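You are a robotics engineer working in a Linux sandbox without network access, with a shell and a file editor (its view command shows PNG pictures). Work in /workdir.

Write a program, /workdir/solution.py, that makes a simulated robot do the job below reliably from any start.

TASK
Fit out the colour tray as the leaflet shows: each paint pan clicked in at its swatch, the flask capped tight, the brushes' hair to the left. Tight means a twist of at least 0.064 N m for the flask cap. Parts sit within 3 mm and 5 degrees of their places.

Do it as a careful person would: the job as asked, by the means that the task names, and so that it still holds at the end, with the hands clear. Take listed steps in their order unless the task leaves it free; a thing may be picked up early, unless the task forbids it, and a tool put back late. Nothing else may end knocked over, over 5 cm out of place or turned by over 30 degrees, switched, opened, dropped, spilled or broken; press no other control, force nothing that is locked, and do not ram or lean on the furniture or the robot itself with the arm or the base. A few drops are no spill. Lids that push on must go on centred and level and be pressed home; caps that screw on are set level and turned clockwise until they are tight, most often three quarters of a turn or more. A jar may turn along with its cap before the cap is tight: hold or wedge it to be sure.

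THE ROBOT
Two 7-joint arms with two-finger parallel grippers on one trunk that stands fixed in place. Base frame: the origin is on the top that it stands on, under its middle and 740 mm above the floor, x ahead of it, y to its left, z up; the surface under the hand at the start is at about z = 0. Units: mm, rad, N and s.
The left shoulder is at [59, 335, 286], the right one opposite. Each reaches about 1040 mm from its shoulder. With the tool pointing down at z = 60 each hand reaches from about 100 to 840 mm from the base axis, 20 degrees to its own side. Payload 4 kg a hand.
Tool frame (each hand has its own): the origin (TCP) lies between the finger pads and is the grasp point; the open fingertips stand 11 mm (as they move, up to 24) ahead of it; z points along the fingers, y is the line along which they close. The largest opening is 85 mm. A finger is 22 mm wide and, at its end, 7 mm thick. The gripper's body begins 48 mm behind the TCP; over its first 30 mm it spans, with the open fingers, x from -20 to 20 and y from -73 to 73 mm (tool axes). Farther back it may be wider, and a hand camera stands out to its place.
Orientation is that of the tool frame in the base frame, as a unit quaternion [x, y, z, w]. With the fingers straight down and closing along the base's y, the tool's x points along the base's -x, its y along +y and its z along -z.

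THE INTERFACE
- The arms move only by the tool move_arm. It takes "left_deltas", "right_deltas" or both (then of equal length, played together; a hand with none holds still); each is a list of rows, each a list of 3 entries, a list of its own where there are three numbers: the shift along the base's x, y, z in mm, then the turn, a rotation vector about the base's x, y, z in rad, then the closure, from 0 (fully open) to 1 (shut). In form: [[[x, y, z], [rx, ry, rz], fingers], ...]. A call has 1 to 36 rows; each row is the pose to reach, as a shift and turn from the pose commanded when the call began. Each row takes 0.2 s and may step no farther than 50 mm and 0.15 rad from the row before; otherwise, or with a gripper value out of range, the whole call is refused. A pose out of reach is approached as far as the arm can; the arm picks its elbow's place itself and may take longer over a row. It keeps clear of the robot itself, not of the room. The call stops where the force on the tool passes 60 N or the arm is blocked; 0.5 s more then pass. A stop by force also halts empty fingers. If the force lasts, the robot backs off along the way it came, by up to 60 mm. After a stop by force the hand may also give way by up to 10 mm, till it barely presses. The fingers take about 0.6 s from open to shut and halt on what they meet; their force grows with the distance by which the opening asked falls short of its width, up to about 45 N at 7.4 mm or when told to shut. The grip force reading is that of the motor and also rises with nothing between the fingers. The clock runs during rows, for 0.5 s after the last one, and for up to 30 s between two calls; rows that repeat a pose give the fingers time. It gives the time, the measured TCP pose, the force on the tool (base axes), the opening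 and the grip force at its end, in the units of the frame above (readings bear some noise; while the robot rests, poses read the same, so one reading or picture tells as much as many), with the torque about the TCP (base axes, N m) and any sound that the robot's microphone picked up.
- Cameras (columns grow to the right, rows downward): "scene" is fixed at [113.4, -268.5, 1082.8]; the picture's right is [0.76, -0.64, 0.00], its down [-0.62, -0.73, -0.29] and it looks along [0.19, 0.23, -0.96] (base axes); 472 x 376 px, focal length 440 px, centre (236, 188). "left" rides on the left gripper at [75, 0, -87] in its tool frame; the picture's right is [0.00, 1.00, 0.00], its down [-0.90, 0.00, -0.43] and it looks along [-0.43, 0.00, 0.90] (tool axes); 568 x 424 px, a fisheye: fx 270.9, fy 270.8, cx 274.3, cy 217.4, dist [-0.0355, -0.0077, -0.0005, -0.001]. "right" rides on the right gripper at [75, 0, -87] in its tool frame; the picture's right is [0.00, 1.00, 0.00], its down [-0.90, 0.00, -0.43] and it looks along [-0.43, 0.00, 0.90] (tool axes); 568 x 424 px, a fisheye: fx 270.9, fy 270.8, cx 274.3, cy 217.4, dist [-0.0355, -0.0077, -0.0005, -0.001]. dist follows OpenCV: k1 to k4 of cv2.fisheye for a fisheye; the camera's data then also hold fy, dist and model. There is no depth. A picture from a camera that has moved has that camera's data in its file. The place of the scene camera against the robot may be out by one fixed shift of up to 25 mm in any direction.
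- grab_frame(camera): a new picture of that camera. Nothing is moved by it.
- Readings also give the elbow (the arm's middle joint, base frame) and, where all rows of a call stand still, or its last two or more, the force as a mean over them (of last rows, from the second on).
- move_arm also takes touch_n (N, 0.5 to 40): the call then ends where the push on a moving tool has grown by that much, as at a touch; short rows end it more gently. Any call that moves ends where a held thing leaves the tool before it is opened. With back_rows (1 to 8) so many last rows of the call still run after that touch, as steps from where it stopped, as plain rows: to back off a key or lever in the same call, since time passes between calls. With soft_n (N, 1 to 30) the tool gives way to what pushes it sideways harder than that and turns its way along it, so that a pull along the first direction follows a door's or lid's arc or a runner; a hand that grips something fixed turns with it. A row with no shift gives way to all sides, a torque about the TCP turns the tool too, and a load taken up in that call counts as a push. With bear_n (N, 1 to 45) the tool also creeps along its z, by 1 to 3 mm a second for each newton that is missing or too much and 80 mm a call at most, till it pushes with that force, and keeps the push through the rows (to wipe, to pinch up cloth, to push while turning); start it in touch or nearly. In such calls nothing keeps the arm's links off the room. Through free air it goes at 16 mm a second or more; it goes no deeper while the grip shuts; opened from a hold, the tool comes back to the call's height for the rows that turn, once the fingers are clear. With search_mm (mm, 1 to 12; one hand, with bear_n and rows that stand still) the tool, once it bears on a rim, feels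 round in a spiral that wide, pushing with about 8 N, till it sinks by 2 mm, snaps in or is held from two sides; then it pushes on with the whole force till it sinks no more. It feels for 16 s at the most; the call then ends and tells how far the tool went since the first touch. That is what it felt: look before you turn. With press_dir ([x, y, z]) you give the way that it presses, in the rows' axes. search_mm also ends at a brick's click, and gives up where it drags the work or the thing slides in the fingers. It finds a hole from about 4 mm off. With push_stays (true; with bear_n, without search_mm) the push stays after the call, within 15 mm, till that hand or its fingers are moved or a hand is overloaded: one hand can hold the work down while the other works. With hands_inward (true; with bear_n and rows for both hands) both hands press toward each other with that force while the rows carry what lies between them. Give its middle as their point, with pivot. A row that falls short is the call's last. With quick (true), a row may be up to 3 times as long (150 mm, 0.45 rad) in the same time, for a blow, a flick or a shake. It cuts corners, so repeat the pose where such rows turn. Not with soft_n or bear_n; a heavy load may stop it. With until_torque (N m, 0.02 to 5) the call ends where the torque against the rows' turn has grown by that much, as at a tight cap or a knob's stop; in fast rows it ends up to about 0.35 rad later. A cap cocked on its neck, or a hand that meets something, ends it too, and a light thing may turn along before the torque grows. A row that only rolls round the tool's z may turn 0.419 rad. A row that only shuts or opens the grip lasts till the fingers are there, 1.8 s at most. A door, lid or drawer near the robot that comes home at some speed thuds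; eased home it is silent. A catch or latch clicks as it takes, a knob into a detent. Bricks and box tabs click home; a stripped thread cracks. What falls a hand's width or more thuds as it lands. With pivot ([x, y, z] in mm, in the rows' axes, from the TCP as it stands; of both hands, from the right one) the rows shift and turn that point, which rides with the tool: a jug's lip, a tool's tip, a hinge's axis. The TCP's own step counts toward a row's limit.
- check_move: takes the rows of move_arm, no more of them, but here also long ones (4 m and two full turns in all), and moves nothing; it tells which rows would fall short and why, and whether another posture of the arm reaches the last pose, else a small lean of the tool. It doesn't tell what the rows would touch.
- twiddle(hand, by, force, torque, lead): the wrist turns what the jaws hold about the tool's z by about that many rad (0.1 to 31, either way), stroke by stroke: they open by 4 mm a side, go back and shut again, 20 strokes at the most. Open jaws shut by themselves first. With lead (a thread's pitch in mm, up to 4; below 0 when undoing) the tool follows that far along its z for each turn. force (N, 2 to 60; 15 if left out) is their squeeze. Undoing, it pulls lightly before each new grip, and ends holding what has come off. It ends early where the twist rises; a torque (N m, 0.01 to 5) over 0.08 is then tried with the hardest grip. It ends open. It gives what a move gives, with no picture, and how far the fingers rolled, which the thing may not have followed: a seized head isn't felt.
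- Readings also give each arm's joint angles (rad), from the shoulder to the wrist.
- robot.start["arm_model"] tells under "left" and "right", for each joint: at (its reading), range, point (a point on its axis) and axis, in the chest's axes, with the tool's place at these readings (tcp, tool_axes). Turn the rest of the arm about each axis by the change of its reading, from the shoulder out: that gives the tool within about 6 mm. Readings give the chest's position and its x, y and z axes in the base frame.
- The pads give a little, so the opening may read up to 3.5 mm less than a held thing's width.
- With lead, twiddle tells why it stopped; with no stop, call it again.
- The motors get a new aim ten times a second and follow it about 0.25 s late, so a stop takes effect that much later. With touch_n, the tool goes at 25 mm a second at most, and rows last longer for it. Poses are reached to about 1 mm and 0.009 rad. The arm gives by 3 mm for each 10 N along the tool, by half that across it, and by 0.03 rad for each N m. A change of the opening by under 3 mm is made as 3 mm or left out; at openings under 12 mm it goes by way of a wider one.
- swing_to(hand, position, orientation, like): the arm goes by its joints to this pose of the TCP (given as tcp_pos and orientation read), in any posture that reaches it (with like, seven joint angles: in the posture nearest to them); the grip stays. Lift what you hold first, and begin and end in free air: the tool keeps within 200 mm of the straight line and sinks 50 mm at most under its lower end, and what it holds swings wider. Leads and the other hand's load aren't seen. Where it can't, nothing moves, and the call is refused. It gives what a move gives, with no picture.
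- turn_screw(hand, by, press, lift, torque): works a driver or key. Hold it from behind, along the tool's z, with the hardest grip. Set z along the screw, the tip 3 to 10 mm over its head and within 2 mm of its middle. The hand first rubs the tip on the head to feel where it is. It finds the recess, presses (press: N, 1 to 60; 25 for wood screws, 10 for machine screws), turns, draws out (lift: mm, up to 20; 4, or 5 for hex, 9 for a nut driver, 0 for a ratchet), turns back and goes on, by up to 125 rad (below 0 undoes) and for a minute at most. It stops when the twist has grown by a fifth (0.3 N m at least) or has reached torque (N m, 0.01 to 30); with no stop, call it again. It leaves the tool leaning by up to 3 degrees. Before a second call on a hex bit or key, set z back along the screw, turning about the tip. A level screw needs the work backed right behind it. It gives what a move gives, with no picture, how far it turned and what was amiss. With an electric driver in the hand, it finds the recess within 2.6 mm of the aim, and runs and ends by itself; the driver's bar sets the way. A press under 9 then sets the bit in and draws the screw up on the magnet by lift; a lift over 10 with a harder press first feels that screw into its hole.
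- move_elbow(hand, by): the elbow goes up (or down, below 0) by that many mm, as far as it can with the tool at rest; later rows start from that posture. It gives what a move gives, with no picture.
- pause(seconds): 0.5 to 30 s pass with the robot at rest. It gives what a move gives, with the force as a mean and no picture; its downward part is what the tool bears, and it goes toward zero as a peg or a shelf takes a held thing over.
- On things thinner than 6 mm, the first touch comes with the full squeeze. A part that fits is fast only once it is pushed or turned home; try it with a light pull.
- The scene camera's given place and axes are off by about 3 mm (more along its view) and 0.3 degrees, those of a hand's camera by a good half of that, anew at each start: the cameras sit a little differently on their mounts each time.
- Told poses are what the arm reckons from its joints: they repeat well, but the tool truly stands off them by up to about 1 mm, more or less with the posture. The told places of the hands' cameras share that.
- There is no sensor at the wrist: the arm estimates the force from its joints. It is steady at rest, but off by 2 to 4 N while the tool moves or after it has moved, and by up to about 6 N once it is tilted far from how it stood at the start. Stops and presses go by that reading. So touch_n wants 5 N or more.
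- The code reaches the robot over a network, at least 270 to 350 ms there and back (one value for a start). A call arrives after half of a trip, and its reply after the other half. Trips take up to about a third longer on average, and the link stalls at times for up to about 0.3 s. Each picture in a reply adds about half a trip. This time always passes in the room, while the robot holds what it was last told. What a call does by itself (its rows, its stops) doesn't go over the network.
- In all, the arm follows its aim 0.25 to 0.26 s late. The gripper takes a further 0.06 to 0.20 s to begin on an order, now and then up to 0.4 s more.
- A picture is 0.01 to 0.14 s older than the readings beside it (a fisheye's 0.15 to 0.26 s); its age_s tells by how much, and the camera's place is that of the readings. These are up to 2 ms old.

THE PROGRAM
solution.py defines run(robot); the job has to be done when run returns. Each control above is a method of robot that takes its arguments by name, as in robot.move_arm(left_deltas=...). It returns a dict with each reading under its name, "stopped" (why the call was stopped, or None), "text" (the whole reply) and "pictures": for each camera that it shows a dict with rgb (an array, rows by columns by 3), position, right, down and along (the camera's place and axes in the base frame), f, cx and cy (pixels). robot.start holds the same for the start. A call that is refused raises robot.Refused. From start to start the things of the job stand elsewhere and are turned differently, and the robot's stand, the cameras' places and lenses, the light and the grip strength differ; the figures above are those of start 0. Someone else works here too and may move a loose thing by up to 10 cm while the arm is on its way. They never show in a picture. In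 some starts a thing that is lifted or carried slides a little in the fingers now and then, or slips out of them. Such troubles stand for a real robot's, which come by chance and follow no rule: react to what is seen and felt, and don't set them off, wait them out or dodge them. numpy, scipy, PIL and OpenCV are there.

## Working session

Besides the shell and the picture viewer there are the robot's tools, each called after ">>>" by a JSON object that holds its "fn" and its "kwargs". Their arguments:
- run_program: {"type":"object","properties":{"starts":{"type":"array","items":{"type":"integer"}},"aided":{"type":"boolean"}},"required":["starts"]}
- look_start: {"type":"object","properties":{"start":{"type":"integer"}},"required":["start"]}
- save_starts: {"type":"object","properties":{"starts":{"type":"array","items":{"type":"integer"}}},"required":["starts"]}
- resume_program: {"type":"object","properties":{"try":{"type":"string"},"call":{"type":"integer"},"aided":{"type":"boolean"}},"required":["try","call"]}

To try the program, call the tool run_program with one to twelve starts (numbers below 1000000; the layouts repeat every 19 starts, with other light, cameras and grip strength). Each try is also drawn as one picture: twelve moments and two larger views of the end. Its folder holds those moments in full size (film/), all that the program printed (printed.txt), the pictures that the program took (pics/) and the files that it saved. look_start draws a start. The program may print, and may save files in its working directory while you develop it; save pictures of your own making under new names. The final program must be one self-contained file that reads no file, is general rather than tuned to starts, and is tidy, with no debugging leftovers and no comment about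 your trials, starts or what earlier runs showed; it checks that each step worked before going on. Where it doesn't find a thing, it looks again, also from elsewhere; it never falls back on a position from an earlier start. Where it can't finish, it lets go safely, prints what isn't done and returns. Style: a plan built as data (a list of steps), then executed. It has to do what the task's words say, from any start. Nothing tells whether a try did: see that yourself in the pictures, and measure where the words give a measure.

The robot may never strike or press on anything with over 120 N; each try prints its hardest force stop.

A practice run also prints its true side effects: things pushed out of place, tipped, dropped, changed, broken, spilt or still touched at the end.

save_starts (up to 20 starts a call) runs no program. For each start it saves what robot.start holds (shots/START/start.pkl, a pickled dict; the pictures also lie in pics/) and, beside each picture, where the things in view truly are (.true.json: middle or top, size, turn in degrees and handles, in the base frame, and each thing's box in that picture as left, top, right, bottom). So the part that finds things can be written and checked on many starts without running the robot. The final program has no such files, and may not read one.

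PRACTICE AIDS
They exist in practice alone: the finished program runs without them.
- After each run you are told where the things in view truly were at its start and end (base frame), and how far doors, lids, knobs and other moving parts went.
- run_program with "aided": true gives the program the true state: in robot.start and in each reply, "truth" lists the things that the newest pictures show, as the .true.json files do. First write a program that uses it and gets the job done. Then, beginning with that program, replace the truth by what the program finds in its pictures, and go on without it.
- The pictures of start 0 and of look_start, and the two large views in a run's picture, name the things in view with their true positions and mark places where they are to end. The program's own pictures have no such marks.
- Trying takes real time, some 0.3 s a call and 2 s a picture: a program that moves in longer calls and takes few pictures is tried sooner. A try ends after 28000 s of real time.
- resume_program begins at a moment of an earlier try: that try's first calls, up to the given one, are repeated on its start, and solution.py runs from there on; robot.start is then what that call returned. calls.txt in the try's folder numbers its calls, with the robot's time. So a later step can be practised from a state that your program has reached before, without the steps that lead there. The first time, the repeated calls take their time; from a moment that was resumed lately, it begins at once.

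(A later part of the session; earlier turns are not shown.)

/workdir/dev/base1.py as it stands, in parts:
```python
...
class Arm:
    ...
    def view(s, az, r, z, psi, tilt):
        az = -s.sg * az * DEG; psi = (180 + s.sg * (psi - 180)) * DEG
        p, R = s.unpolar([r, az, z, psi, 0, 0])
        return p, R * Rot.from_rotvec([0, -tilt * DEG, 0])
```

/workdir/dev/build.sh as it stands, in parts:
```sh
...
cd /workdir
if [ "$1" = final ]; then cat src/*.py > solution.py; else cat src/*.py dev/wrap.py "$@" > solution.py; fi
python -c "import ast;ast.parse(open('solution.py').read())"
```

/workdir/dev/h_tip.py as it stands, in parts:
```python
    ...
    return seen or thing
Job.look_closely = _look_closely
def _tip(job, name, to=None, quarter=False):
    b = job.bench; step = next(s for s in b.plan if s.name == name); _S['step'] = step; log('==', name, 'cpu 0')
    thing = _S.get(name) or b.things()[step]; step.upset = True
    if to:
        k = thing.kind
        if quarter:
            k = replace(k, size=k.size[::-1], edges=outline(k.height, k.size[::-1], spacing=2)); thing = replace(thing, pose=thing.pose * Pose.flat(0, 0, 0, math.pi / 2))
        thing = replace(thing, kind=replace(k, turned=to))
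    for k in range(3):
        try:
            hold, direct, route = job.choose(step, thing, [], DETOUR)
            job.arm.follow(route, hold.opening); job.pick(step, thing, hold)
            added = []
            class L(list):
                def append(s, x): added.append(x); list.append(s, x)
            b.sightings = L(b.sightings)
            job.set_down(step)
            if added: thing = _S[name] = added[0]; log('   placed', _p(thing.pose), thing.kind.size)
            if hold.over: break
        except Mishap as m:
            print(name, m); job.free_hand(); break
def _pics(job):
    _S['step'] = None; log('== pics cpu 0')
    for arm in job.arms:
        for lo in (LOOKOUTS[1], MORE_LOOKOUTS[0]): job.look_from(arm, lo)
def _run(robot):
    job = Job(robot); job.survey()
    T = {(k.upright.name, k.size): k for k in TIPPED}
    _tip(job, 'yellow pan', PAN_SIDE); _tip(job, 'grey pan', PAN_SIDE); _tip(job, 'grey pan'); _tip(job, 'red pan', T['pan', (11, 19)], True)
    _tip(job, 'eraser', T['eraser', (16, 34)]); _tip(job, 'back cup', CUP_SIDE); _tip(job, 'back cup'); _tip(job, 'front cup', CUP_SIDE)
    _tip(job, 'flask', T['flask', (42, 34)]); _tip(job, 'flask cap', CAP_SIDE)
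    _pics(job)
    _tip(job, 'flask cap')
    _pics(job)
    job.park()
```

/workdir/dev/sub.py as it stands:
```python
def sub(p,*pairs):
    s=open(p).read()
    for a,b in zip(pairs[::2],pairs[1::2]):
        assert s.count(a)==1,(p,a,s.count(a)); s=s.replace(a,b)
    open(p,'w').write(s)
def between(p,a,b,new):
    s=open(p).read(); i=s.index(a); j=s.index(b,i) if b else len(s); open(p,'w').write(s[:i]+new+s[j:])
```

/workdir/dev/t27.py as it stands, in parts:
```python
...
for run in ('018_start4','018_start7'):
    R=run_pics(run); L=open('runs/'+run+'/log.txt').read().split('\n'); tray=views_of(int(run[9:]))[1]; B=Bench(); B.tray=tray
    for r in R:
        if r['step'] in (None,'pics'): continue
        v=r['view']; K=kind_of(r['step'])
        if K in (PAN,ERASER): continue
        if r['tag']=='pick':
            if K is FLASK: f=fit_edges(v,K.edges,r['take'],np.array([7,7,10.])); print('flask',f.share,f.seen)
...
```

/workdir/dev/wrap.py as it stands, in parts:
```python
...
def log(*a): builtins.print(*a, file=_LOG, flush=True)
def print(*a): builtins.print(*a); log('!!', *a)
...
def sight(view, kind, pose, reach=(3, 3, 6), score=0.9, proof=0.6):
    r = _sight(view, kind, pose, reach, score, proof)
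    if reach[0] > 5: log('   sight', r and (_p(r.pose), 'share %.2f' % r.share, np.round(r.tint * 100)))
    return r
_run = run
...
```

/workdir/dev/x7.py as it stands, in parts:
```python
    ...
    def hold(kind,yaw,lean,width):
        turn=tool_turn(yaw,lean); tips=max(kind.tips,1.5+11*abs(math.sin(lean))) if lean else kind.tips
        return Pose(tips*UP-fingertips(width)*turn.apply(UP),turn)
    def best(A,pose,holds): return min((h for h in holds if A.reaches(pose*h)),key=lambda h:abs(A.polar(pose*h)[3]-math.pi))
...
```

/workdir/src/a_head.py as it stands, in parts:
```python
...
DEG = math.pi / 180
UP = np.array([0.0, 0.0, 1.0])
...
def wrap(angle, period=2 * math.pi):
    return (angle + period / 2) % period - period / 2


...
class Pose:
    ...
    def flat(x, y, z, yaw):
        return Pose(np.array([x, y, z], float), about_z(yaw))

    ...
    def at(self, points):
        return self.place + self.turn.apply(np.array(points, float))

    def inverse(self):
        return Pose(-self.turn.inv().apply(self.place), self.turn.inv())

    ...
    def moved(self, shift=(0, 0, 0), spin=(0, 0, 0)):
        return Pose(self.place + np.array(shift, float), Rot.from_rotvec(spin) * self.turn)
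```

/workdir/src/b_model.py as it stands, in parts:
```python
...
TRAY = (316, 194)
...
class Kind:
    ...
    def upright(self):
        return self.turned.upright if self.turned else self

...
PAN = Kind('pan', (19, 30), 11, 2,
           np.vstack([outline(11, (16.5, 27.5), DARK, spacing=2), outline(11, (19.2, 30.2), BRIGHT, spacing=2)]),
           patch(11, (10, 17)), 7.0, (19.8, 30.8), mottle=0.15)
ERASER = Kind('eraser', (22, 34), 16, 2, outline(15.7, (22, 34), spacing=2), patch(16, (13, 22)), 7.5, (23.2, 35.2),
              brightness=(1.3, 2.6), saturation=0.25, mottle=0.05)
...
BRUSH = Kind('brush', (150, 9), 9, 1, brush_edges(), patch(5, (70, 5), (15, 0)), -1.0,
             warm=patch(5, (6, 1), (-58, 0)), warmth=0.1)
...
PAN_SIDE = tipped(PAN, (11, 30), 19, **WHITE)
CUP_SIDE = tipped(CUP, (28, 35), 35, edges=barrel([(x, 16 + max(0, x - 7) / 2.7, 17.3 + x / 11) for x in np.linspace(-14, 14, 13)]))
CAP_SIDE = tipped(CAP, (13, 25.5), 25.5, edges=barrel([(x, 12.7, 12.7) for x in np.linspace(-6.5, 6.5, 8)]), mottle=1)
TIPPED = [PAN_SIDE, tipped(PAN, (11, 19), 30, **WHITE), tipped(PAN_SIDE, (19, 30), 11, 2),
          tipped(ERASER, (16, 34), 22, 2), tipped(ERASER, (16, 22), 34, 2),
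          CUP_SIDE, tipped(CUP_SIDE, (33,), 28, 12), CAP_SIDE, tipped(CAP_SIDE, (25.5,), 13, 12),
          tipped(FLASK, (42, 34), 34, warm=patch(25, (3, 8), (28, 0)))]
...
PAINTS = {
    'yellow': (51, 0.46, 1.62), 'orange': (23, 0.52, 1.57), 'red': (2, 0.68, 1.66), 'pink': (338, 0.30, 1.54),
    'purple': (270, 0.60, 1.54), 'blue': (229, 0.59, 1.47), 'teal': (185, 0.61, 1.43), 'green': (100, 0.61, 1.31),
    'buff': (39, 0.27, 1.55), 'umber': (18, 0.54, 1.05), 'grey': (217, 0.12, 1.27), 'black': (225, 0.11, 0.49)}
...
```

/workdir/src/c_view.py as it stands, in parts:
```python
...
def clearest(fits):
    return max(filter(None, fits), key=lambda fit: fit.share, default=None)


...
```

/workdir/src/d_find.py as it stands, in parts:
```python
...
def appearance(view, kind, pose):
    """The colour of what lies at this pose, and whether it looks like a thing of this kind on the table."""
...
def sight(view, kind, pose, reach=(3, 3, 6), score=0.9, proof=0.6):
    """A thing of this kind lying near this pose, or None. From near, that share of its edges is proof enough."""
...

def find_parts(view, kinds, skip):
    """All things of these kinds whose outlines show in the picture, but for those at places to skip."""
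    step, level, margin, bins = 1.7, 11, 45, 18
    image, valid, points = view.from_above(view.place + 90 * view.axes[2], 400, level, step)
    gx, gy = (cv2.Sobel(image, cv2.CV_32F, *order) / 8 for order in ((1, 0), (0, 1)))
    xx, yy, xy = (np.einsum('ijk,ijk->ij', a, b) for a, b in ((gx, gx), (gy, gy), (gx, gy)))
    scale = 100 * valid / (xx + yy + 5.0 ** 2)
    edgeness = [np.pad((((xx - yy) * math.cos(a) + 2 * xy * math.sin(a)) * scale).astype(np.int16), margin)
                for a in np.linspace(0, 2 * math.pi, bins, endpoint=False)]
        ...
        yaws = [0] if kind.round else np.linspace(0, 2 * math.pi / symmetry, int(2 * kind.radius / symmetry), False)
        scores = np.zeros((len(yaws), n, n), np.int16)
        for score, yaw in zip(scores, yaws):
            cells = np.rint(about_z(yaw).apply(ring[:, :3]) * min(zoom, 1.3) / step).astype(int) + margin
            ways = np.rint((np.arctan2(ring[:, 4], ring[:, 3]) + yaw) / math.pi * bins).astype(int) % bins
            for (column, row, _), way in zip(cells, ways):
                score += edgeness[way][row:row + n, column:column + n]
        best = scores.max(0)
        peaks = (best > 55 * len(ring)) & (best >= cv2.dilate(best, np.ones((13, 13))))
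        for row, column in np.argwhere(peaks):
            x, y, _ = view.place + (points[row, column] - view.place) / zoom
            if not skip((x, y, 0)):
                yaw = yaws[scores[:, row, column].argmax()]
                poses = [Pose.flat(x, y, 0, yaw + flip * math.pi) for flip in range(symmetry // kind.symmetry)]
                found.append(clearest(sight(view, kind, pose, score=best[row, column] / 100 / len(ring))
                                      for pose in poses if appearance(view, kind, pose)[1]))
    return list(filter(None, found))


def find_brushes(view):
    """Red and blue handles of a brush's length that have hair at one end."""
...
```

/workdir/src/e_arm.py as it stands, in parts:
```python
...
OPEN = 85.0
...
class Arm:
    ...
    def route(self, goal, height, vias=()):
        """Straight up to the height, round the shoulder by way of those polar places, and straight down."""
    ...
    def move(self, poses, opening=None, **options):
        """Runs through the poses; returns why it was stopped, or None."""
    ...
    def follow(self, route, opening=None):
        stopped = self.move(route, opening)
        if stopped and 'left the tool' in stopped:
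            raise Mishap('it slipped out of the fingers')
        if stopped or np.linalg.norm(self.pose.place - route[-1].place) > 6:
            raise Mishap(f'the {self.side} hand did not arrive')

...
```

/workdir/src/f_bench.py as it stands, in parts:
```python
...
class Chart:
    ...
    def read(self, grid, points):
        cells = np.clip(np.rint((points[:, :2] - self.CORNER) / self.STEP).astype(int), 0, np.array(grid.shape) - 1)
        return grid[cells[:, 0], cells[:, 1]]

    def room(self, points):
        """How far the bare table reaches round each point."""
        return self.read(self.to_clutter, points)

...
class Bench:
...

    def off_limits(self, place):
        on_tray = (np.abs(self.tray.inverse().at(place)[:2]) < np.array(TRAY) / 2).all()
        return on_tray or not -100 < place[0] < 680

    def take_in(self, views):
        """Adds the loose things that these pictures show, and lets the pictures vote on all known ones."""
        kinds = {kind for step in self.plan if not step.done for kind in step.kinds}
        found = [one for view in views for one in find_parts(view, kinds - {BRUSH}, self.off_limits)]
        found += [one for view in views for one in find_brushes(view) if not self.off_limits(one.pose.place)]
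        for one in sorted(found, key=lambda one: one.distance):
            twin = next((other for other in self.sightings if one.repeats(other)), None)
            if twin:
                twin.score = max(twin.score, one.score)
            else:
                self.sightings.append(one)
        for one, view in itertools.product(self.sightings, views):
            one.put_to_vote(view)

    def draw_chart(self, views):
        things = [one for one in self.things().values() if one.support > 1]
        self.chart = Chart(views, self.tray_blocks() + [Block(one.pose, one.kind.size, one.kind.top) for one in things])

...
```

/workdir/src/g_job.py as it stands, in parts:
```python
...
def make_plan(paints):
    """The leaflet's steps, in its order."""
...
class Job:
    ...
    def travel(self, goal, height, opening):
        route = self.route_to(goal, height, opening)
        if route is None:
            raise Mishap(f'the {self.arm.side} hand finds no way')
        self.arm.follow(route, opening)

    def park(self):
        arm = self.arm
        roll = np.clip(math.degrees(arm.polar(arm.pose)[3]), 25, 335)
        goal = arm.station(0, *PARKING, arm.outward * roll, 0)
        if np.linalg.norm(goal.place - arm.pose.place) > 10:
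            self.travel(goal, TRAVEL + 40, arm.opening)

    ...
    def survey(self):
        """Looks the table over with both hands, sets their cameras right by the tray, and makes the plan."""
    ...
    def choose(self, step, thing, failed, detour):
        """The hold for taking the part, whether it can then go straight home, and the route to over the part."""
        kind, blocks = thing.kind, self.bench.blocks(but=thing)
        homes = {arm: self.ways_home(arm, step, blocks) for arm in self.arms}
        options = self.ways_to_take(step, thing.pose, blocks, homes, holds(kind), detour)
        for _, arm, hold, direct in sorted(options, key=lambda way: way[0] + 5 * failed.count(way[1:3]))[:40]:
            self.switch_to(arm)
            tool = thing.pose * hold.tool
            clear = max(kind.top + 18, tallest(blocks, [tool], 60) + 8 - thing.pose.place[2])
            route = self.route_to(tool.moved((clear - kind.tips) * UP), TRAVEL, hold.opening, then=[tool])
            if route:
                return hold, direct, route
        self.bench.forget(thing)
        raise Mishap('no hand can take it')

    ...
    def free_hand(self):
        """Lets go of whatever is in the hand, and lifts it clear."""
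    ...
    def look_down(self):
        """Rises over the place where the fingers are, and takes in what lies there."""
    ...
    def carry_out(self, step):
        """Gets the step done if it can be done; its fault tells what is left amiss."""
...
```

View /workdir/v/b.png

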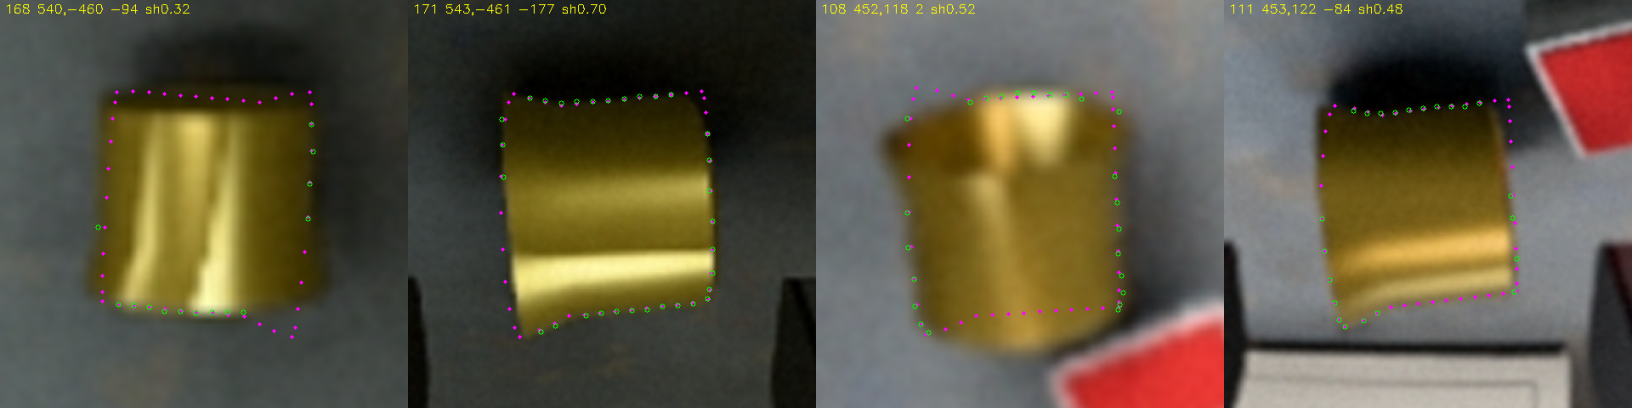

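```bash
cd /workdir; python - <<'EOF'
exec(open('dev/sub.py').read())
p='src/d_find.py'
between(p,"        peaks = (best > 55","    return list(filter(None, found))\n\n\ndef find_brushes",'''        peaks = (best > (48 if kind.turned else 55) * len(ring)) & (best >= cv2.dilate(best, np.ones((13, 13))))
        for row, column in np.argwhere(peaks):
            x, y, _ = view.place + (points[row, column] - view.place) / zoom
            pose = Pose.flat(x, y, 0, yaws[scores[:, row, column].argmax()])
            if skip(kind, pose.place):
                continue
            if kind.turned:
                found.append(sight_tipped(view, kind, pose))
            elif appearance(view, kind, pose)[1]:
                found.append(sight(view, kind, pose, score=best[row, column] / 100 / len(ring)))
''')
sub(p,"def find_parts(",'''def sight_tipped(view, kind, pose):
    """The same for a part that has tipped over, whose turn the outline alone doesn't tell."""
    poses = [pose.moved(spin=degrees * DEG * UP) for degrees in range(0, 360 // kind.symmetry, 30)]
    one = clearest(sight(view, kind, pose, (4, 4, 15)) for pose in poses if appearance(view, kind, pose)[1])
    return one and replace(one, score=0.9 * one.share)


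def find_parts(''')
p='src/f_bench.py'
between(p,"    def off_limits","    def take_in",'''    def off_limits(self, kind, place):
        on_tray = (np.abs(self.tray.inverse().at(place)[:2]) < np.array(TRAY) / 2).all()
        return on_tray or not -100 < place[0] < 680 or (kind.turned and self.chart.room(place[None])[0] < 0)

''')
sub(p,"if not self.off_limits(one.pose.place)]","if not self.off_limits(BRUSH, one.pose.place)]")
sub('dev/t27.py',"B=Bench(); B.tray=tray\n","B=Bench(); B.tray=tray; vs=[r['view'] for r in R if r['step'] is None]; B.plan=make_plan(list(PAINTS)); B.take_in(vs); B.draw_chart(vs)\n","        if K in (PAN,ERASER): continue\n","")
EOF
timeout 550 python dev/t27.py | cut -c1-260
```

```text
4 91 yellow pan 1.4s [([219.0, 80.0, 10.0], 60.0)] NEAR (11, 30) h19 (219,77) 60 s0.90/1.00; (11, 19) h30 (222,72) 55 s0.75/0.83; (19, 30) h11 (222,82) 61 s0.59/0.30 | FAR 0 
4 103 grey pan 1.8s [] NEAR (11, 30) h19 (261,140) 59 s0.90/1.00; (11, 19) h30 (266,140) 55 s0.60/0.67 | FAR 2 (11, 30) h19 (220,79) 60 s0.90/1.00; (11, 19) h30 (228,81) 55 s0.75/0.83
4 116 grey pan 1.6s [] NEAR (19, 30) h11 (541,261) 29 s0.90/1.00; (19, 30) h11 (541,261) 29 s0.89/0.54; (11, 19) h30 (541,270) 125 s0.53/0.58 | FAR 6 (11, 30) h19 (550,498) 0 s0.70/0.78; (11, 30) h19 (550,532) 176 s0.65/0.72
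4 139 red pan 1.4s [([520.0, 100.0, 15.0], -30.0)] NEAR (11, 19) h30 (521,100) 55 s0.90/1.00; (11, 30) h19 (515,99) 59 s0.62/0.69 | FAR 2 (19, 30) h11 (541,260) 29 s0.88/0.98; (11, 30) h19 (539,255) 29 s0.55/0.61
4 155 eraser 0.6s [([240.0, 160.0, 11.0], 90.0)] NEAR (16, 34) h22 (240,159) 89 s0.90/1.00 | FAR 2 (16, 22) h34 (515,255) 27 s0.71/0.79; (16, 34) h22 (528,257) 29 s0.51/0.57
4 168 back cup 0.4s [([542.0, -460.0, 17.0], 86.0)] NEAR (28, 35) h35 (543,-460) 179 s0.63/0.70 | FAR 3 (33,) h28 (489,-262) 0 s0.72/0.80; (28, 35) h35 (495,-272) 115 s0.41/0.46
7 48 yellow pan 1.3s [([540.0, 320.0, 10.0], 90.0)] NEAR (11, 30) h19 (540,321) 90 s0.90/1.00; (11, 19) h30 (535,324) 89 s0.75/0.83 | FAR 2 (11, 19) h30 (550,423) 89 s0.64/0.71; (11, 30) h19 (555,424) 95 s0.53/0.58
7 61 grey pan 1.4s [] NEAR (11, 30) h19 (421,139) 90 s0.90/1.00; (11, 19) h30 (416,136) 89 s0.75/0.83; (19, 30) h11 (421,137) 91 s0.57/0.64 | FAR 3 (11, 19) h30 (549,24) 0 s0.53/0.58; (11, 30) h19 (555,143) 0 s0.42/0.47
7 73 grey pan 0.8s [] NEAR (19, 30) h11 (200,-199) 60 s0.90/1.00; (19, 30) h11 (200,-200) 60 s0.89/0.54 | FAR 4 (11, 19) h30 (447,-133) 126 s0.60/0.67; (11, 30) h19 (467,-130) 37 s0.45/0.50
7 92 eraser 0.3s [([99.0, -200.0, 11.0], 31.0)] NEAR (16, 34) h22 (100,-199) 30 s0.76/0.85; (16, 22) h34 (97,-196) 28 s0.71/0.79 | FAR 1 (16, 22) h34 (188,-200) 69 s0.39/0.43
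7 108 back cup 0.7s [([452.0, 120.0, 17.0], 179.0)] NEAR (37.5,) h28 (448,119) 0 s0.55/0.39; (28, 35) h35 (442,120) -104 s0.39/0.43; (33,) h28 (441,119) 0 s0.37/0.41 | FAR 4 (28, 35) h35 (492,22) -87 s0.59/0.65; (28, 35) h35 (499,-34) 98 s0.41/0.46
flask 0.47058823529411764 1.0
7 144 flask 0.3s [([258.0, 216.0, 17.0], -31.0)] NEAR (42, 34) h34 (259,220) -120 s0.68/0.75 | FAR 0 
7 158 flask cap 0.9s [] NEAR (13, 25.5) h25 (359,240) 89 s0.70/0.78; (25.5,) h13 (358,241) 0 s0.38/0.42; (13, 25.5) h25 (359,248) 90 s0.28/0.31 | FAR 8 (13, 25.5) h25 (438,285) 101 s0.82/0.92; (25.5,) h13 (464,36) 0 s0.56/0.62
```

```bash
cd /workdir; python - <<'EOF'
exec(open('dev/sub.py').read())
sub('src/d_find.py',"    one = clearest(sight(view, kind, pose, (4, 4, 15)) for","    reach = (0.4 * kind.radius, 0.4 * kind.radius, 15)\n    one = clearest(sight(view, kind, pose, reach) for")
sub('src/f_bench.py',"self.chart.room(place[None])[0] < 0)","self.chart.room(place[None])[0] < 8)")
sub('src/e_arm.py',"        if stopped or np.linalg.norm(self.pose.place - route[-1].place) > 6:\n","        miss = route[-1].inverse() * self.pose\n        if stopped or np.linalg.norm(miss.place) > 6 or miss.turn.magnitude() > 0.06:\n")
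sub('src/g_job.py','''        if route is None:
            return []
        arm.follow(route, OPEN)
''','''        if route is None:
            return []
        arm.move(route, OPEN)
''','''        if route:
            arm.follow(route, OPEN)
        view''','''        if route:
            arm.move(route, OPEN)
        view''')
sub('dev/wrap.py',"    if reach[0] > 5:","    if reach[0] == 7:")
s=open('dev/h_tip.py').read()
s=s[:s.index('def _pics')].replace("Job.look_closely = _look_closely","_real = Job.look_closely").replace("def _tip(job, name, to=None, quarter=False):\n","def _tip(job, name, to=None, quarter=False):\n    Job.look_closely = _look_closely\n").replace("if added: thing","if added and (not hold.over or hold.over and thing.kind.turned.turned): thing")
s+='''def _run(robot):
    job = Job(robot); job.survey(); b = job.bench
    T = {(k.upright.name, k.size): k for k in TIPPED}
    if b.tray.place[0] > 300:
        todo = [('yellow pan', PAN_SIDE), ('flask', T['flask', (42, 34)]), ('flask cap', CAP_SIDE), ('flask cap', None)]
    else:
        todo = [('red pan', T['pan', (11, 19)], True), ('eraser', T['eraser', (16, 34)]), ('back cup', CUP_SIDE), ('back cup', None)]
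    for name in dict.fromkeys(t[0] for t in todo):
        for t in todo:
            if t[0] == name: _tip(job, *t)
        Job.look_closely = _real
        b.sightings = [one for one in b.sightings if not one.kind.turned]
        job.look_down()
        try: job.carry_out(next(s for s in b.plan if s.name == name))
        except Mishap as m: print(name, m); job.free_hand()
    job.park()
'''
open('dev/h_tip.py','w').write(s)
EOF
dev/build.sh dev/h_tip.py
```

```text
(no output)
```

>>> {"fn": "run_program", "kwargs": {"starts": [23,26], "aided": true}}

```text
start 23: the program ran to its end; ended at 463 s after 215 calls; force stops 0; side effects: tf end0 tipped; tf end1 tipped; tf post0 tipped; tf post1 tipped; tf post1 was pushed out of place; tf end0 was pushed out of place; picture: runs/019_start23/film.png
truly, at the start (base frame, mm): colour tray middle [346.0, -140.0, 17.0], turned -91.0 degrees; square water flask middle [325.0, -355.0, 26.0], turned -96.0 degrees; brass dipper cup middle [490.0, -262.0, 14.0], turned -28.0 degrees; brass dipper cup middle [371.0, -415.0, 14.0], turned 60.0 degrees; putty eraser middle [126.0, -210.0, 8.0], turned 89.0 degrees; china mixing tile middle [455.0, -402.0, 8.0], turned 76.0 degrees; red pocket brush middle [519.0, -130.0, 16.0], turned -90.0 degrees; blue pocket brush middle [482.0, -130.0, 16.0], turned -90.0 degrees; yellow paint pan middle [259.0, 50.0, 6.0], turned -95.0 degrees; orange paint pan middle [107.0, 89.0, 6.0], turned -27.0 degrees; red paint pan middle [514.0, 77.0, 6.0], turned -72.0 degrees; pink paint pan middle [373.0, 137.0, 6.0], turned -111.0 degrees; purple paint pan middle [486.0, 176.0, 6.0], turned -47.0 degrees; blue paint pan middle [190.0, -23.0, 6.0], turned -90.0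 degrees; teal paint pan middle [328.0, 185.0, 6.0], turned 110.0 degrees; green paint pan middle [436.0, 109.0, 6.0], turned -99.0 degrees
truly, at the end (base frame, mm): colour tray middle [345.0, -140.0, 17.0], turned -91.0 degrees; square water flask middle [404.0, -203.0, 40.0], turned -93.0 degrees; brass dipper cup middle [490.0, -262.0, 14.0], turned -28.0 degrees; brass dipper cup middle [371.0, -415.0, 14.0], turned 60.0 degrees; putty eraser middle [126.0, -210.0, 8.0], turned 89.0 degrees; china mixing tile middle [455.0, -402.0, 8.0], turned 76.0 degrees; red pocket brush middle [519.0, -130.0, 16.0], turned -90.0 degrees; blue pocket brush middle [482.0, -130.0, 16.0], turned -90.0 degrees; yellow paint pan middle [403.0, -9.0, 20.0], turned -91.0 degrees; orange paint pan middle [107.0, 89.0, 6.0], turned -27.0 degrees; red paint pan middle [514.0, 77.0, 6.0], turned -72.0 degrees; pink paint pan middle [373.0, 137.0, 6.0], turned -111.0 degrees; purple paint pan middle [486.0, 176.0, 6.0], turned -47.0 degrees; blue paint pan middle [190.0, -23.0, 6.0], turned -90.0 degrees; teal paint pan middle [328.0, 185.0, 6.0], turned 110.0 degrees; green paint pan middle [436.0, 109.0, 6.0], turned -99.0 degrees
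yellow pan: it is not where it was seen
flask: it slipped out of the fingers

start 26: the program ran to its end; ended at 794 s after 455 calls; force stops 0; side effects: pressed on wallx- with the arm or base; picture: runs/019_start26/film.png
truly, at the start (base frame, mm): colour tray middle [241.0, -28.0, 17.0], turned 180.0 degrees; square water flask middle [304.0, -232.0, 26.0], turned 5.0 degrees; brass dipper cup middle [389.0, -263.0, 14.0], turned -175.0 degrees; brass dipper cup middle [548.0, -466.0, 14.0], turned 74.0 degrees; putty eraser middle [467.0, -134.0, 8.0], turned 45.0 degrees; china mixing tile middle [320.0, -445.0, 8.0], turned 66.0 degrees; red pocket brush middle [514.0, -11.0, 16.0], turned -84.0 degrees; blue pocket brush middle [477.0, -15.0, 16.0], turned -84.0 degrees; yellow paint pan middle [396.0, 205.0, 6.0], turned -125.0 degrees; orange paint pan middle [152.0, 218.0, 6.0], turned 69.0 degrees; red paint pan middle [497.0, 113.0, 6.0], turned -67.0 degrees; pink paint pan middle [246.0, 128.0, 6.0], turned -55.0 degrees; purple paint pan middle [494.0, 248.0, 6.0], turned -10.0 degrees; blue paint pan middle [136.0, 120.0, 6.0], turned 1.0 degrees; teal paint pan middle [191.0, 120.0, 6.0], turned -110.0 degrees; green paint pan middle [467.0, 193.0, 6.0], turned 38.0 degrees
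truly, at the end (base frame, mm): colour tray middle [242.0, -27.0, 17.0], turned 180.0 degrees; square water flask middle [304.0, -232.0, 26.0], turned 5.0 degrees; brass dipper cup middle [426.0, -259.0, 14.0], turned 164.0 degrees; brass dipper cup middle [120.0, -87.0, 28.0], turned 162.0 degrees; putty eraser middle [298.0, -22.0, 27.0], turned 180.0 degrees; china mixing tile middle [320.0, -445.0, 8.0], turned 66.0 degrees; red pocket brush middle [514.0, -11.0, 16.0], turned -84.0 degrees; blue pocket brush middle [477.0, -15.0, 16.0], turned -84.0 degrees; yellow paint pan middle [396.0, 205.0, 6.0], turned -125.0 degrees; orange paint pan middle [152.0, 218.0, 6.0], turned 69.0 degrees; red paint pan middle [315.0, -83.0, 20.0], turned 180.0 degrees; pink paint pan middle [246.0, 128.0, 6.0], turned -55.0 degrees; purple paint pan middle [494.0, 248.0, 6.0], turned -10.0 degrees; blue paint pan middle [136.0, 120.0, 6.0], turned 1.0 degrees; teal paint pan middle [191.0, 120.0, 6.0], turned -110.0 degrees; green paint pan middle [467.0, 193.0, 6.0], turned 38.0 degrees
red pan the left hand did not arrive
eraser: it slipped out of the fingers
eraser: it is not where it was seen
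eraser: it is not where it was seen
eraser: the fingers did not close on it
eraser: it is not where it was seen
eraser: it is not where it was seen
eraser: it is not where it was seen
eraser: it is not where it was seen
eraser: it is not where it was seen
eraser: the fingers did not close on it
eraser: the fingers did not close on it
eraser: it is not where it was seen
back cup the right hand did not arrive
back cup: the fingers did not close on it
```

```bash
cd /workdir; cat > dev/ev.sh <<'EOF'
#!/bin/sh
# dev/ev.sh RUN: events of a run, one line per step
grep -E '^== |^   take|^   placed|^   sight|^!!|^   seat|^   twist|stopped in.*(block|force passed|left the tool)|out of reach.*row [0-9]+, ' runs/$1/log.txt | sed -e 's/ cpu.*//' -e 's/array(.*//' -e 's/^\(#[0-9]*\) .*\(blocked\|force passed\|left the tool\|out of reach\).*/\1 \2/' -e 's/ 0\. *\]/]/' -e 's/  */ /g' -e "s/[']//g" -e 's/sight (\[[^]]*\] [-0-9.]*, share/sh/' -e 's/\(\.[0-9]\)\([] ]\)/\2/g' | tr '\n' ' ' | sed 's/== /\n/g' | cut -c1-${W:-900}; echo
EOF
chmod +x dev/ev.sh; W=1800 dev/ev.sh 019_start23;  W=1800 dev/ev.sh 019_start26
```

```text
yellow pan  take [258 49 ] 84 (19, 30) q0.99 5 left w 30 lean -32 staged  sh 1.00,   placed [220. 80. ] -120 (11, 30) 
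yellow pan  take [219 78 ] 59 (11, 30) q0.98 1 left w 30 lean -32 staged  sight None !! yellow pan: it is not where it was seen  take [281 81 ] 60 (11, 30) q0.98 1 left w 30 lean 58 staged  sh 1.00,   take [239 100 ] 62 (19, 30) q0.93 1 left w 30 lean 0 direct  sh 1.00,   seat True above 1.2 
flask  take [ 326 -356. ] 82 (34, 34) q0.78 3 left w 34 lean 50 staged  sh 0.62,   placed [540. 260. ] 90 (42, 34) 
flask  take [540 286. ] -89 (42, 34) q0.93 1 left w 34 lean -32 staged  sh 0.62,   take [540 260. ] 60 (34, 34) q0.74 1 left w 34 lean 0 direct  sh 0.94,  #120 left the tool !! flask: it slipped out of the fingers  take [553 176 ] 48 (34, 34) q0.82 1 left w 34 lean 0 direct  sh 0.99,   seat True above 0.1 
flask cap  take [ 218 -399 ] 0 (25.5,) q1.11 3 left w 25 lean 50 staged  sh 0.85,   placed [240. 100. ] 60 (13, 25.5) 
flask cap  take [240. 100. ] 60 (13, 25.5) q0.97 1 left w 25 lean 50 staged  sh 0.72,  
flask cap  take [240 119 ] 0 (25.5,) q0.98 1 left w 25 lean -32 staged  sh 0.72,   take [240. 120. ] -120 (13, 25.5) q1.03 3 left w 25 lean -32 staged  sh 0.81,   take [240 99 ] 0 (25.5,) q0.99 1 left w 25 lean 0 direct  sh 0.90,   twist 0.340  seat True above 3.1 


red pan  take [499 113 ] -153 (30, 19) q0.98 5 left w 19 lean -32 staged  sight None #42 blocked !! red pan the left hand did not arrive 
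red pan  take [425 109 ] 34 (11, 19) q0.95 1 left w 19 lean 50 staged  sh 0.79,   take [440 119. ] 86 (19, 30) q0.87 1 left w 30 lean 0 direct  sh 1.00,   seat True above 5.0 
eraser  take [ 467. -135. ] 44 (22, 34) q1.01 7 left w 34 lean -32 staged  sh 0.83,   placed [ 200. -200. ] -120 (16, 34) 
eraser  take [ 200 -200 ] 60 (16, 34) q0.98 1 left w 34 lean -32 staged  sh 0.83,  #105 left the tool !! eraser: it slipped out of the fingers  take [ 558 -181 ] 0 (16, 22) q0.61 1 left w 22 lean -32 staged  sight None !! eraser: it is not where it was seen  take [558. 38 ] 169 (16, 34) q0.57 1 left w 34 lean 50 staged  sight None !! eraser: it is not where it was seen  take [558 39 ] -0 (16, 34) q0.51 1 left w 34 lean -32 staged  sh 0.39,  !! eraser: the fingers did not close on it  take [527 407. ] 96 (16, 22) q0.53 1 left w 22 lean -40 staged  sight None !! eraser: it is not where it was seen  take [563 54 ] -16 (16, 34) q0.52 2 left w 34 lean -40 staged  sight None !! eraser: it is not where it was seen  take [547 -97 ] -0 (16, 34) q0.58 1 right w 34 lean -32 staged  sight None !! eraser: it is not where it was seen  take [560 45 ] 164 (16, 34) q0.58 7 left w 34 lean -40 staged  sight None !! eraser: it is not where it was seen  take [ 543 -182 ] -0 (16, 34) q0.51 1 right w 34 lean -40 staged  sight None !! eraser: it is not where it was seen  take [558 48. ] 169 (16, 34) q0.61 4 right w 34 lean -32 staged  sh 0.41,  !! eraser: the fingers did not close on it  take [562. 51 ] -8 (16, 34) q0.52 1 left w 34 lean 50 staged  sh 0.43,  !! eraser: the fingers did not close on it  take [261 104. ] 120 (16, 34) q0.71 1 right w 34 lean 0 staged  sight None !! eraser: it is not where it was seen 
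back cup  take [ 389 -264 ] 0 (37.5,) q1.17 26 right w 37 lean -32 staged  sh 0.81,  #395 blocked !! back cup the right hand did not arrive #396 blocked #397 blocked 
back cup  take [ 547. -465 ] 0 (37.5,) q1.04 11 right w 37 lean 0 direct  sight None  placed [ 520. -460. ] 0 (37.5,)  take [ 520. -460. ] 0 (37.5,) q1.04 11 right w 37 lean 0 direct  sight None  placed [ 520. -460. ] 0 (37.5,)  take [ 520. -460. ] 0 (37.5,) q1.04 11 right w 37 lean 0 direct  sight None  placed [ 520. -460. ] 0 (37.5,) 
back cup  take [ 426 -257 ] 0 (33,) q1.00 2 right w 33 lean -32 staged  sh 0.71,  !! back cup: the fingers did not close on it  take [ 520. -460. ] 0 (37.5,) q1.02 13 right w 37 lean 0 direct  sh 0.61,   seat True above -0.2 
```

View /workdir/runs/019_start23/film.png

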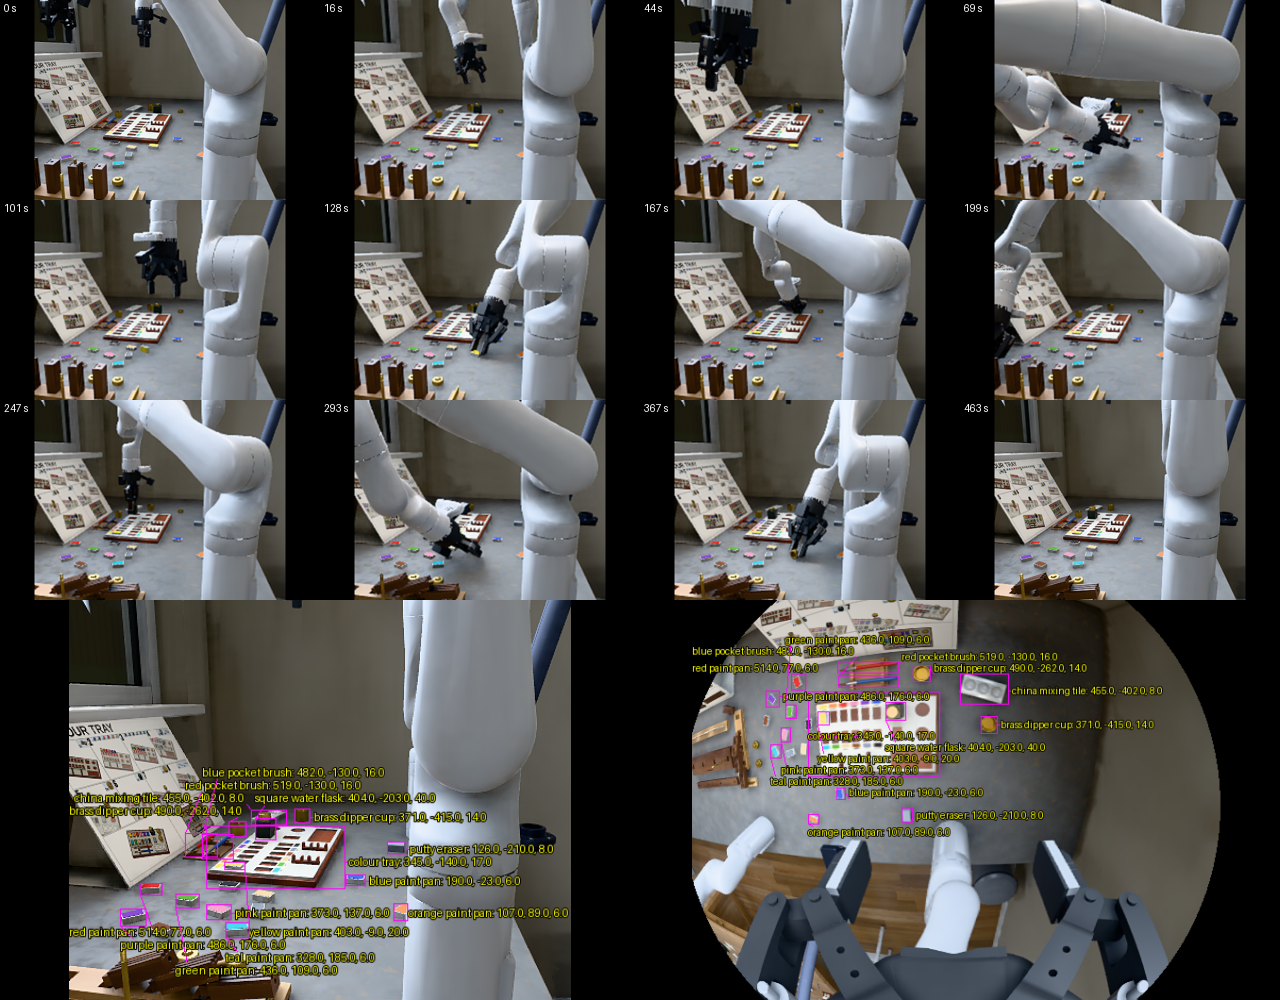

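```bash
cd /workdir && ls && ls src dev && wc -l src/*
```

```text
ba009.pkl
dev
pics
runs
shots
solution.py
src
start0
tools.py
v
dev:
ba.py
base0.py
base1.py
build.sh
e1.py
e2.py
e3.py
e4.py
e5.py
e6.py
ev.sh
h_tip.py
lib.py
m1.py
m5.py
m6.py
m7.py
m8.py
m9.py
meas.py
meas2.py
meas3.py
quiet.py
showlog.py
sl.sh
sub.py
sum.py
t1.py
t10.py
t11.py
t12.py
t13.py
t14.py
t15.py
t16.py
t17.py
t18.py
t19.py
t2.py
t20.py
t21.py
t22.py
t23.py
t24.py
t25.py
t26.py
t27.py
t28.py
t3.py
t4.py
t5.py
t6.py
t7.py
t8.py
t9.py
wrap.py
x7.py
x8.py

src:
a_head.py
b_model.py
c_view.py
d_find.py
e_arm.py
f_bench.py
g_job.py
   67 src/a_head.py
  159 src/b_model.py
  125 src/c_view.py
  198 src/d_find.py
  193 src/e_arm.py
  218 src/f_bench.py
  552 src/g_job.py
 1512 total
```

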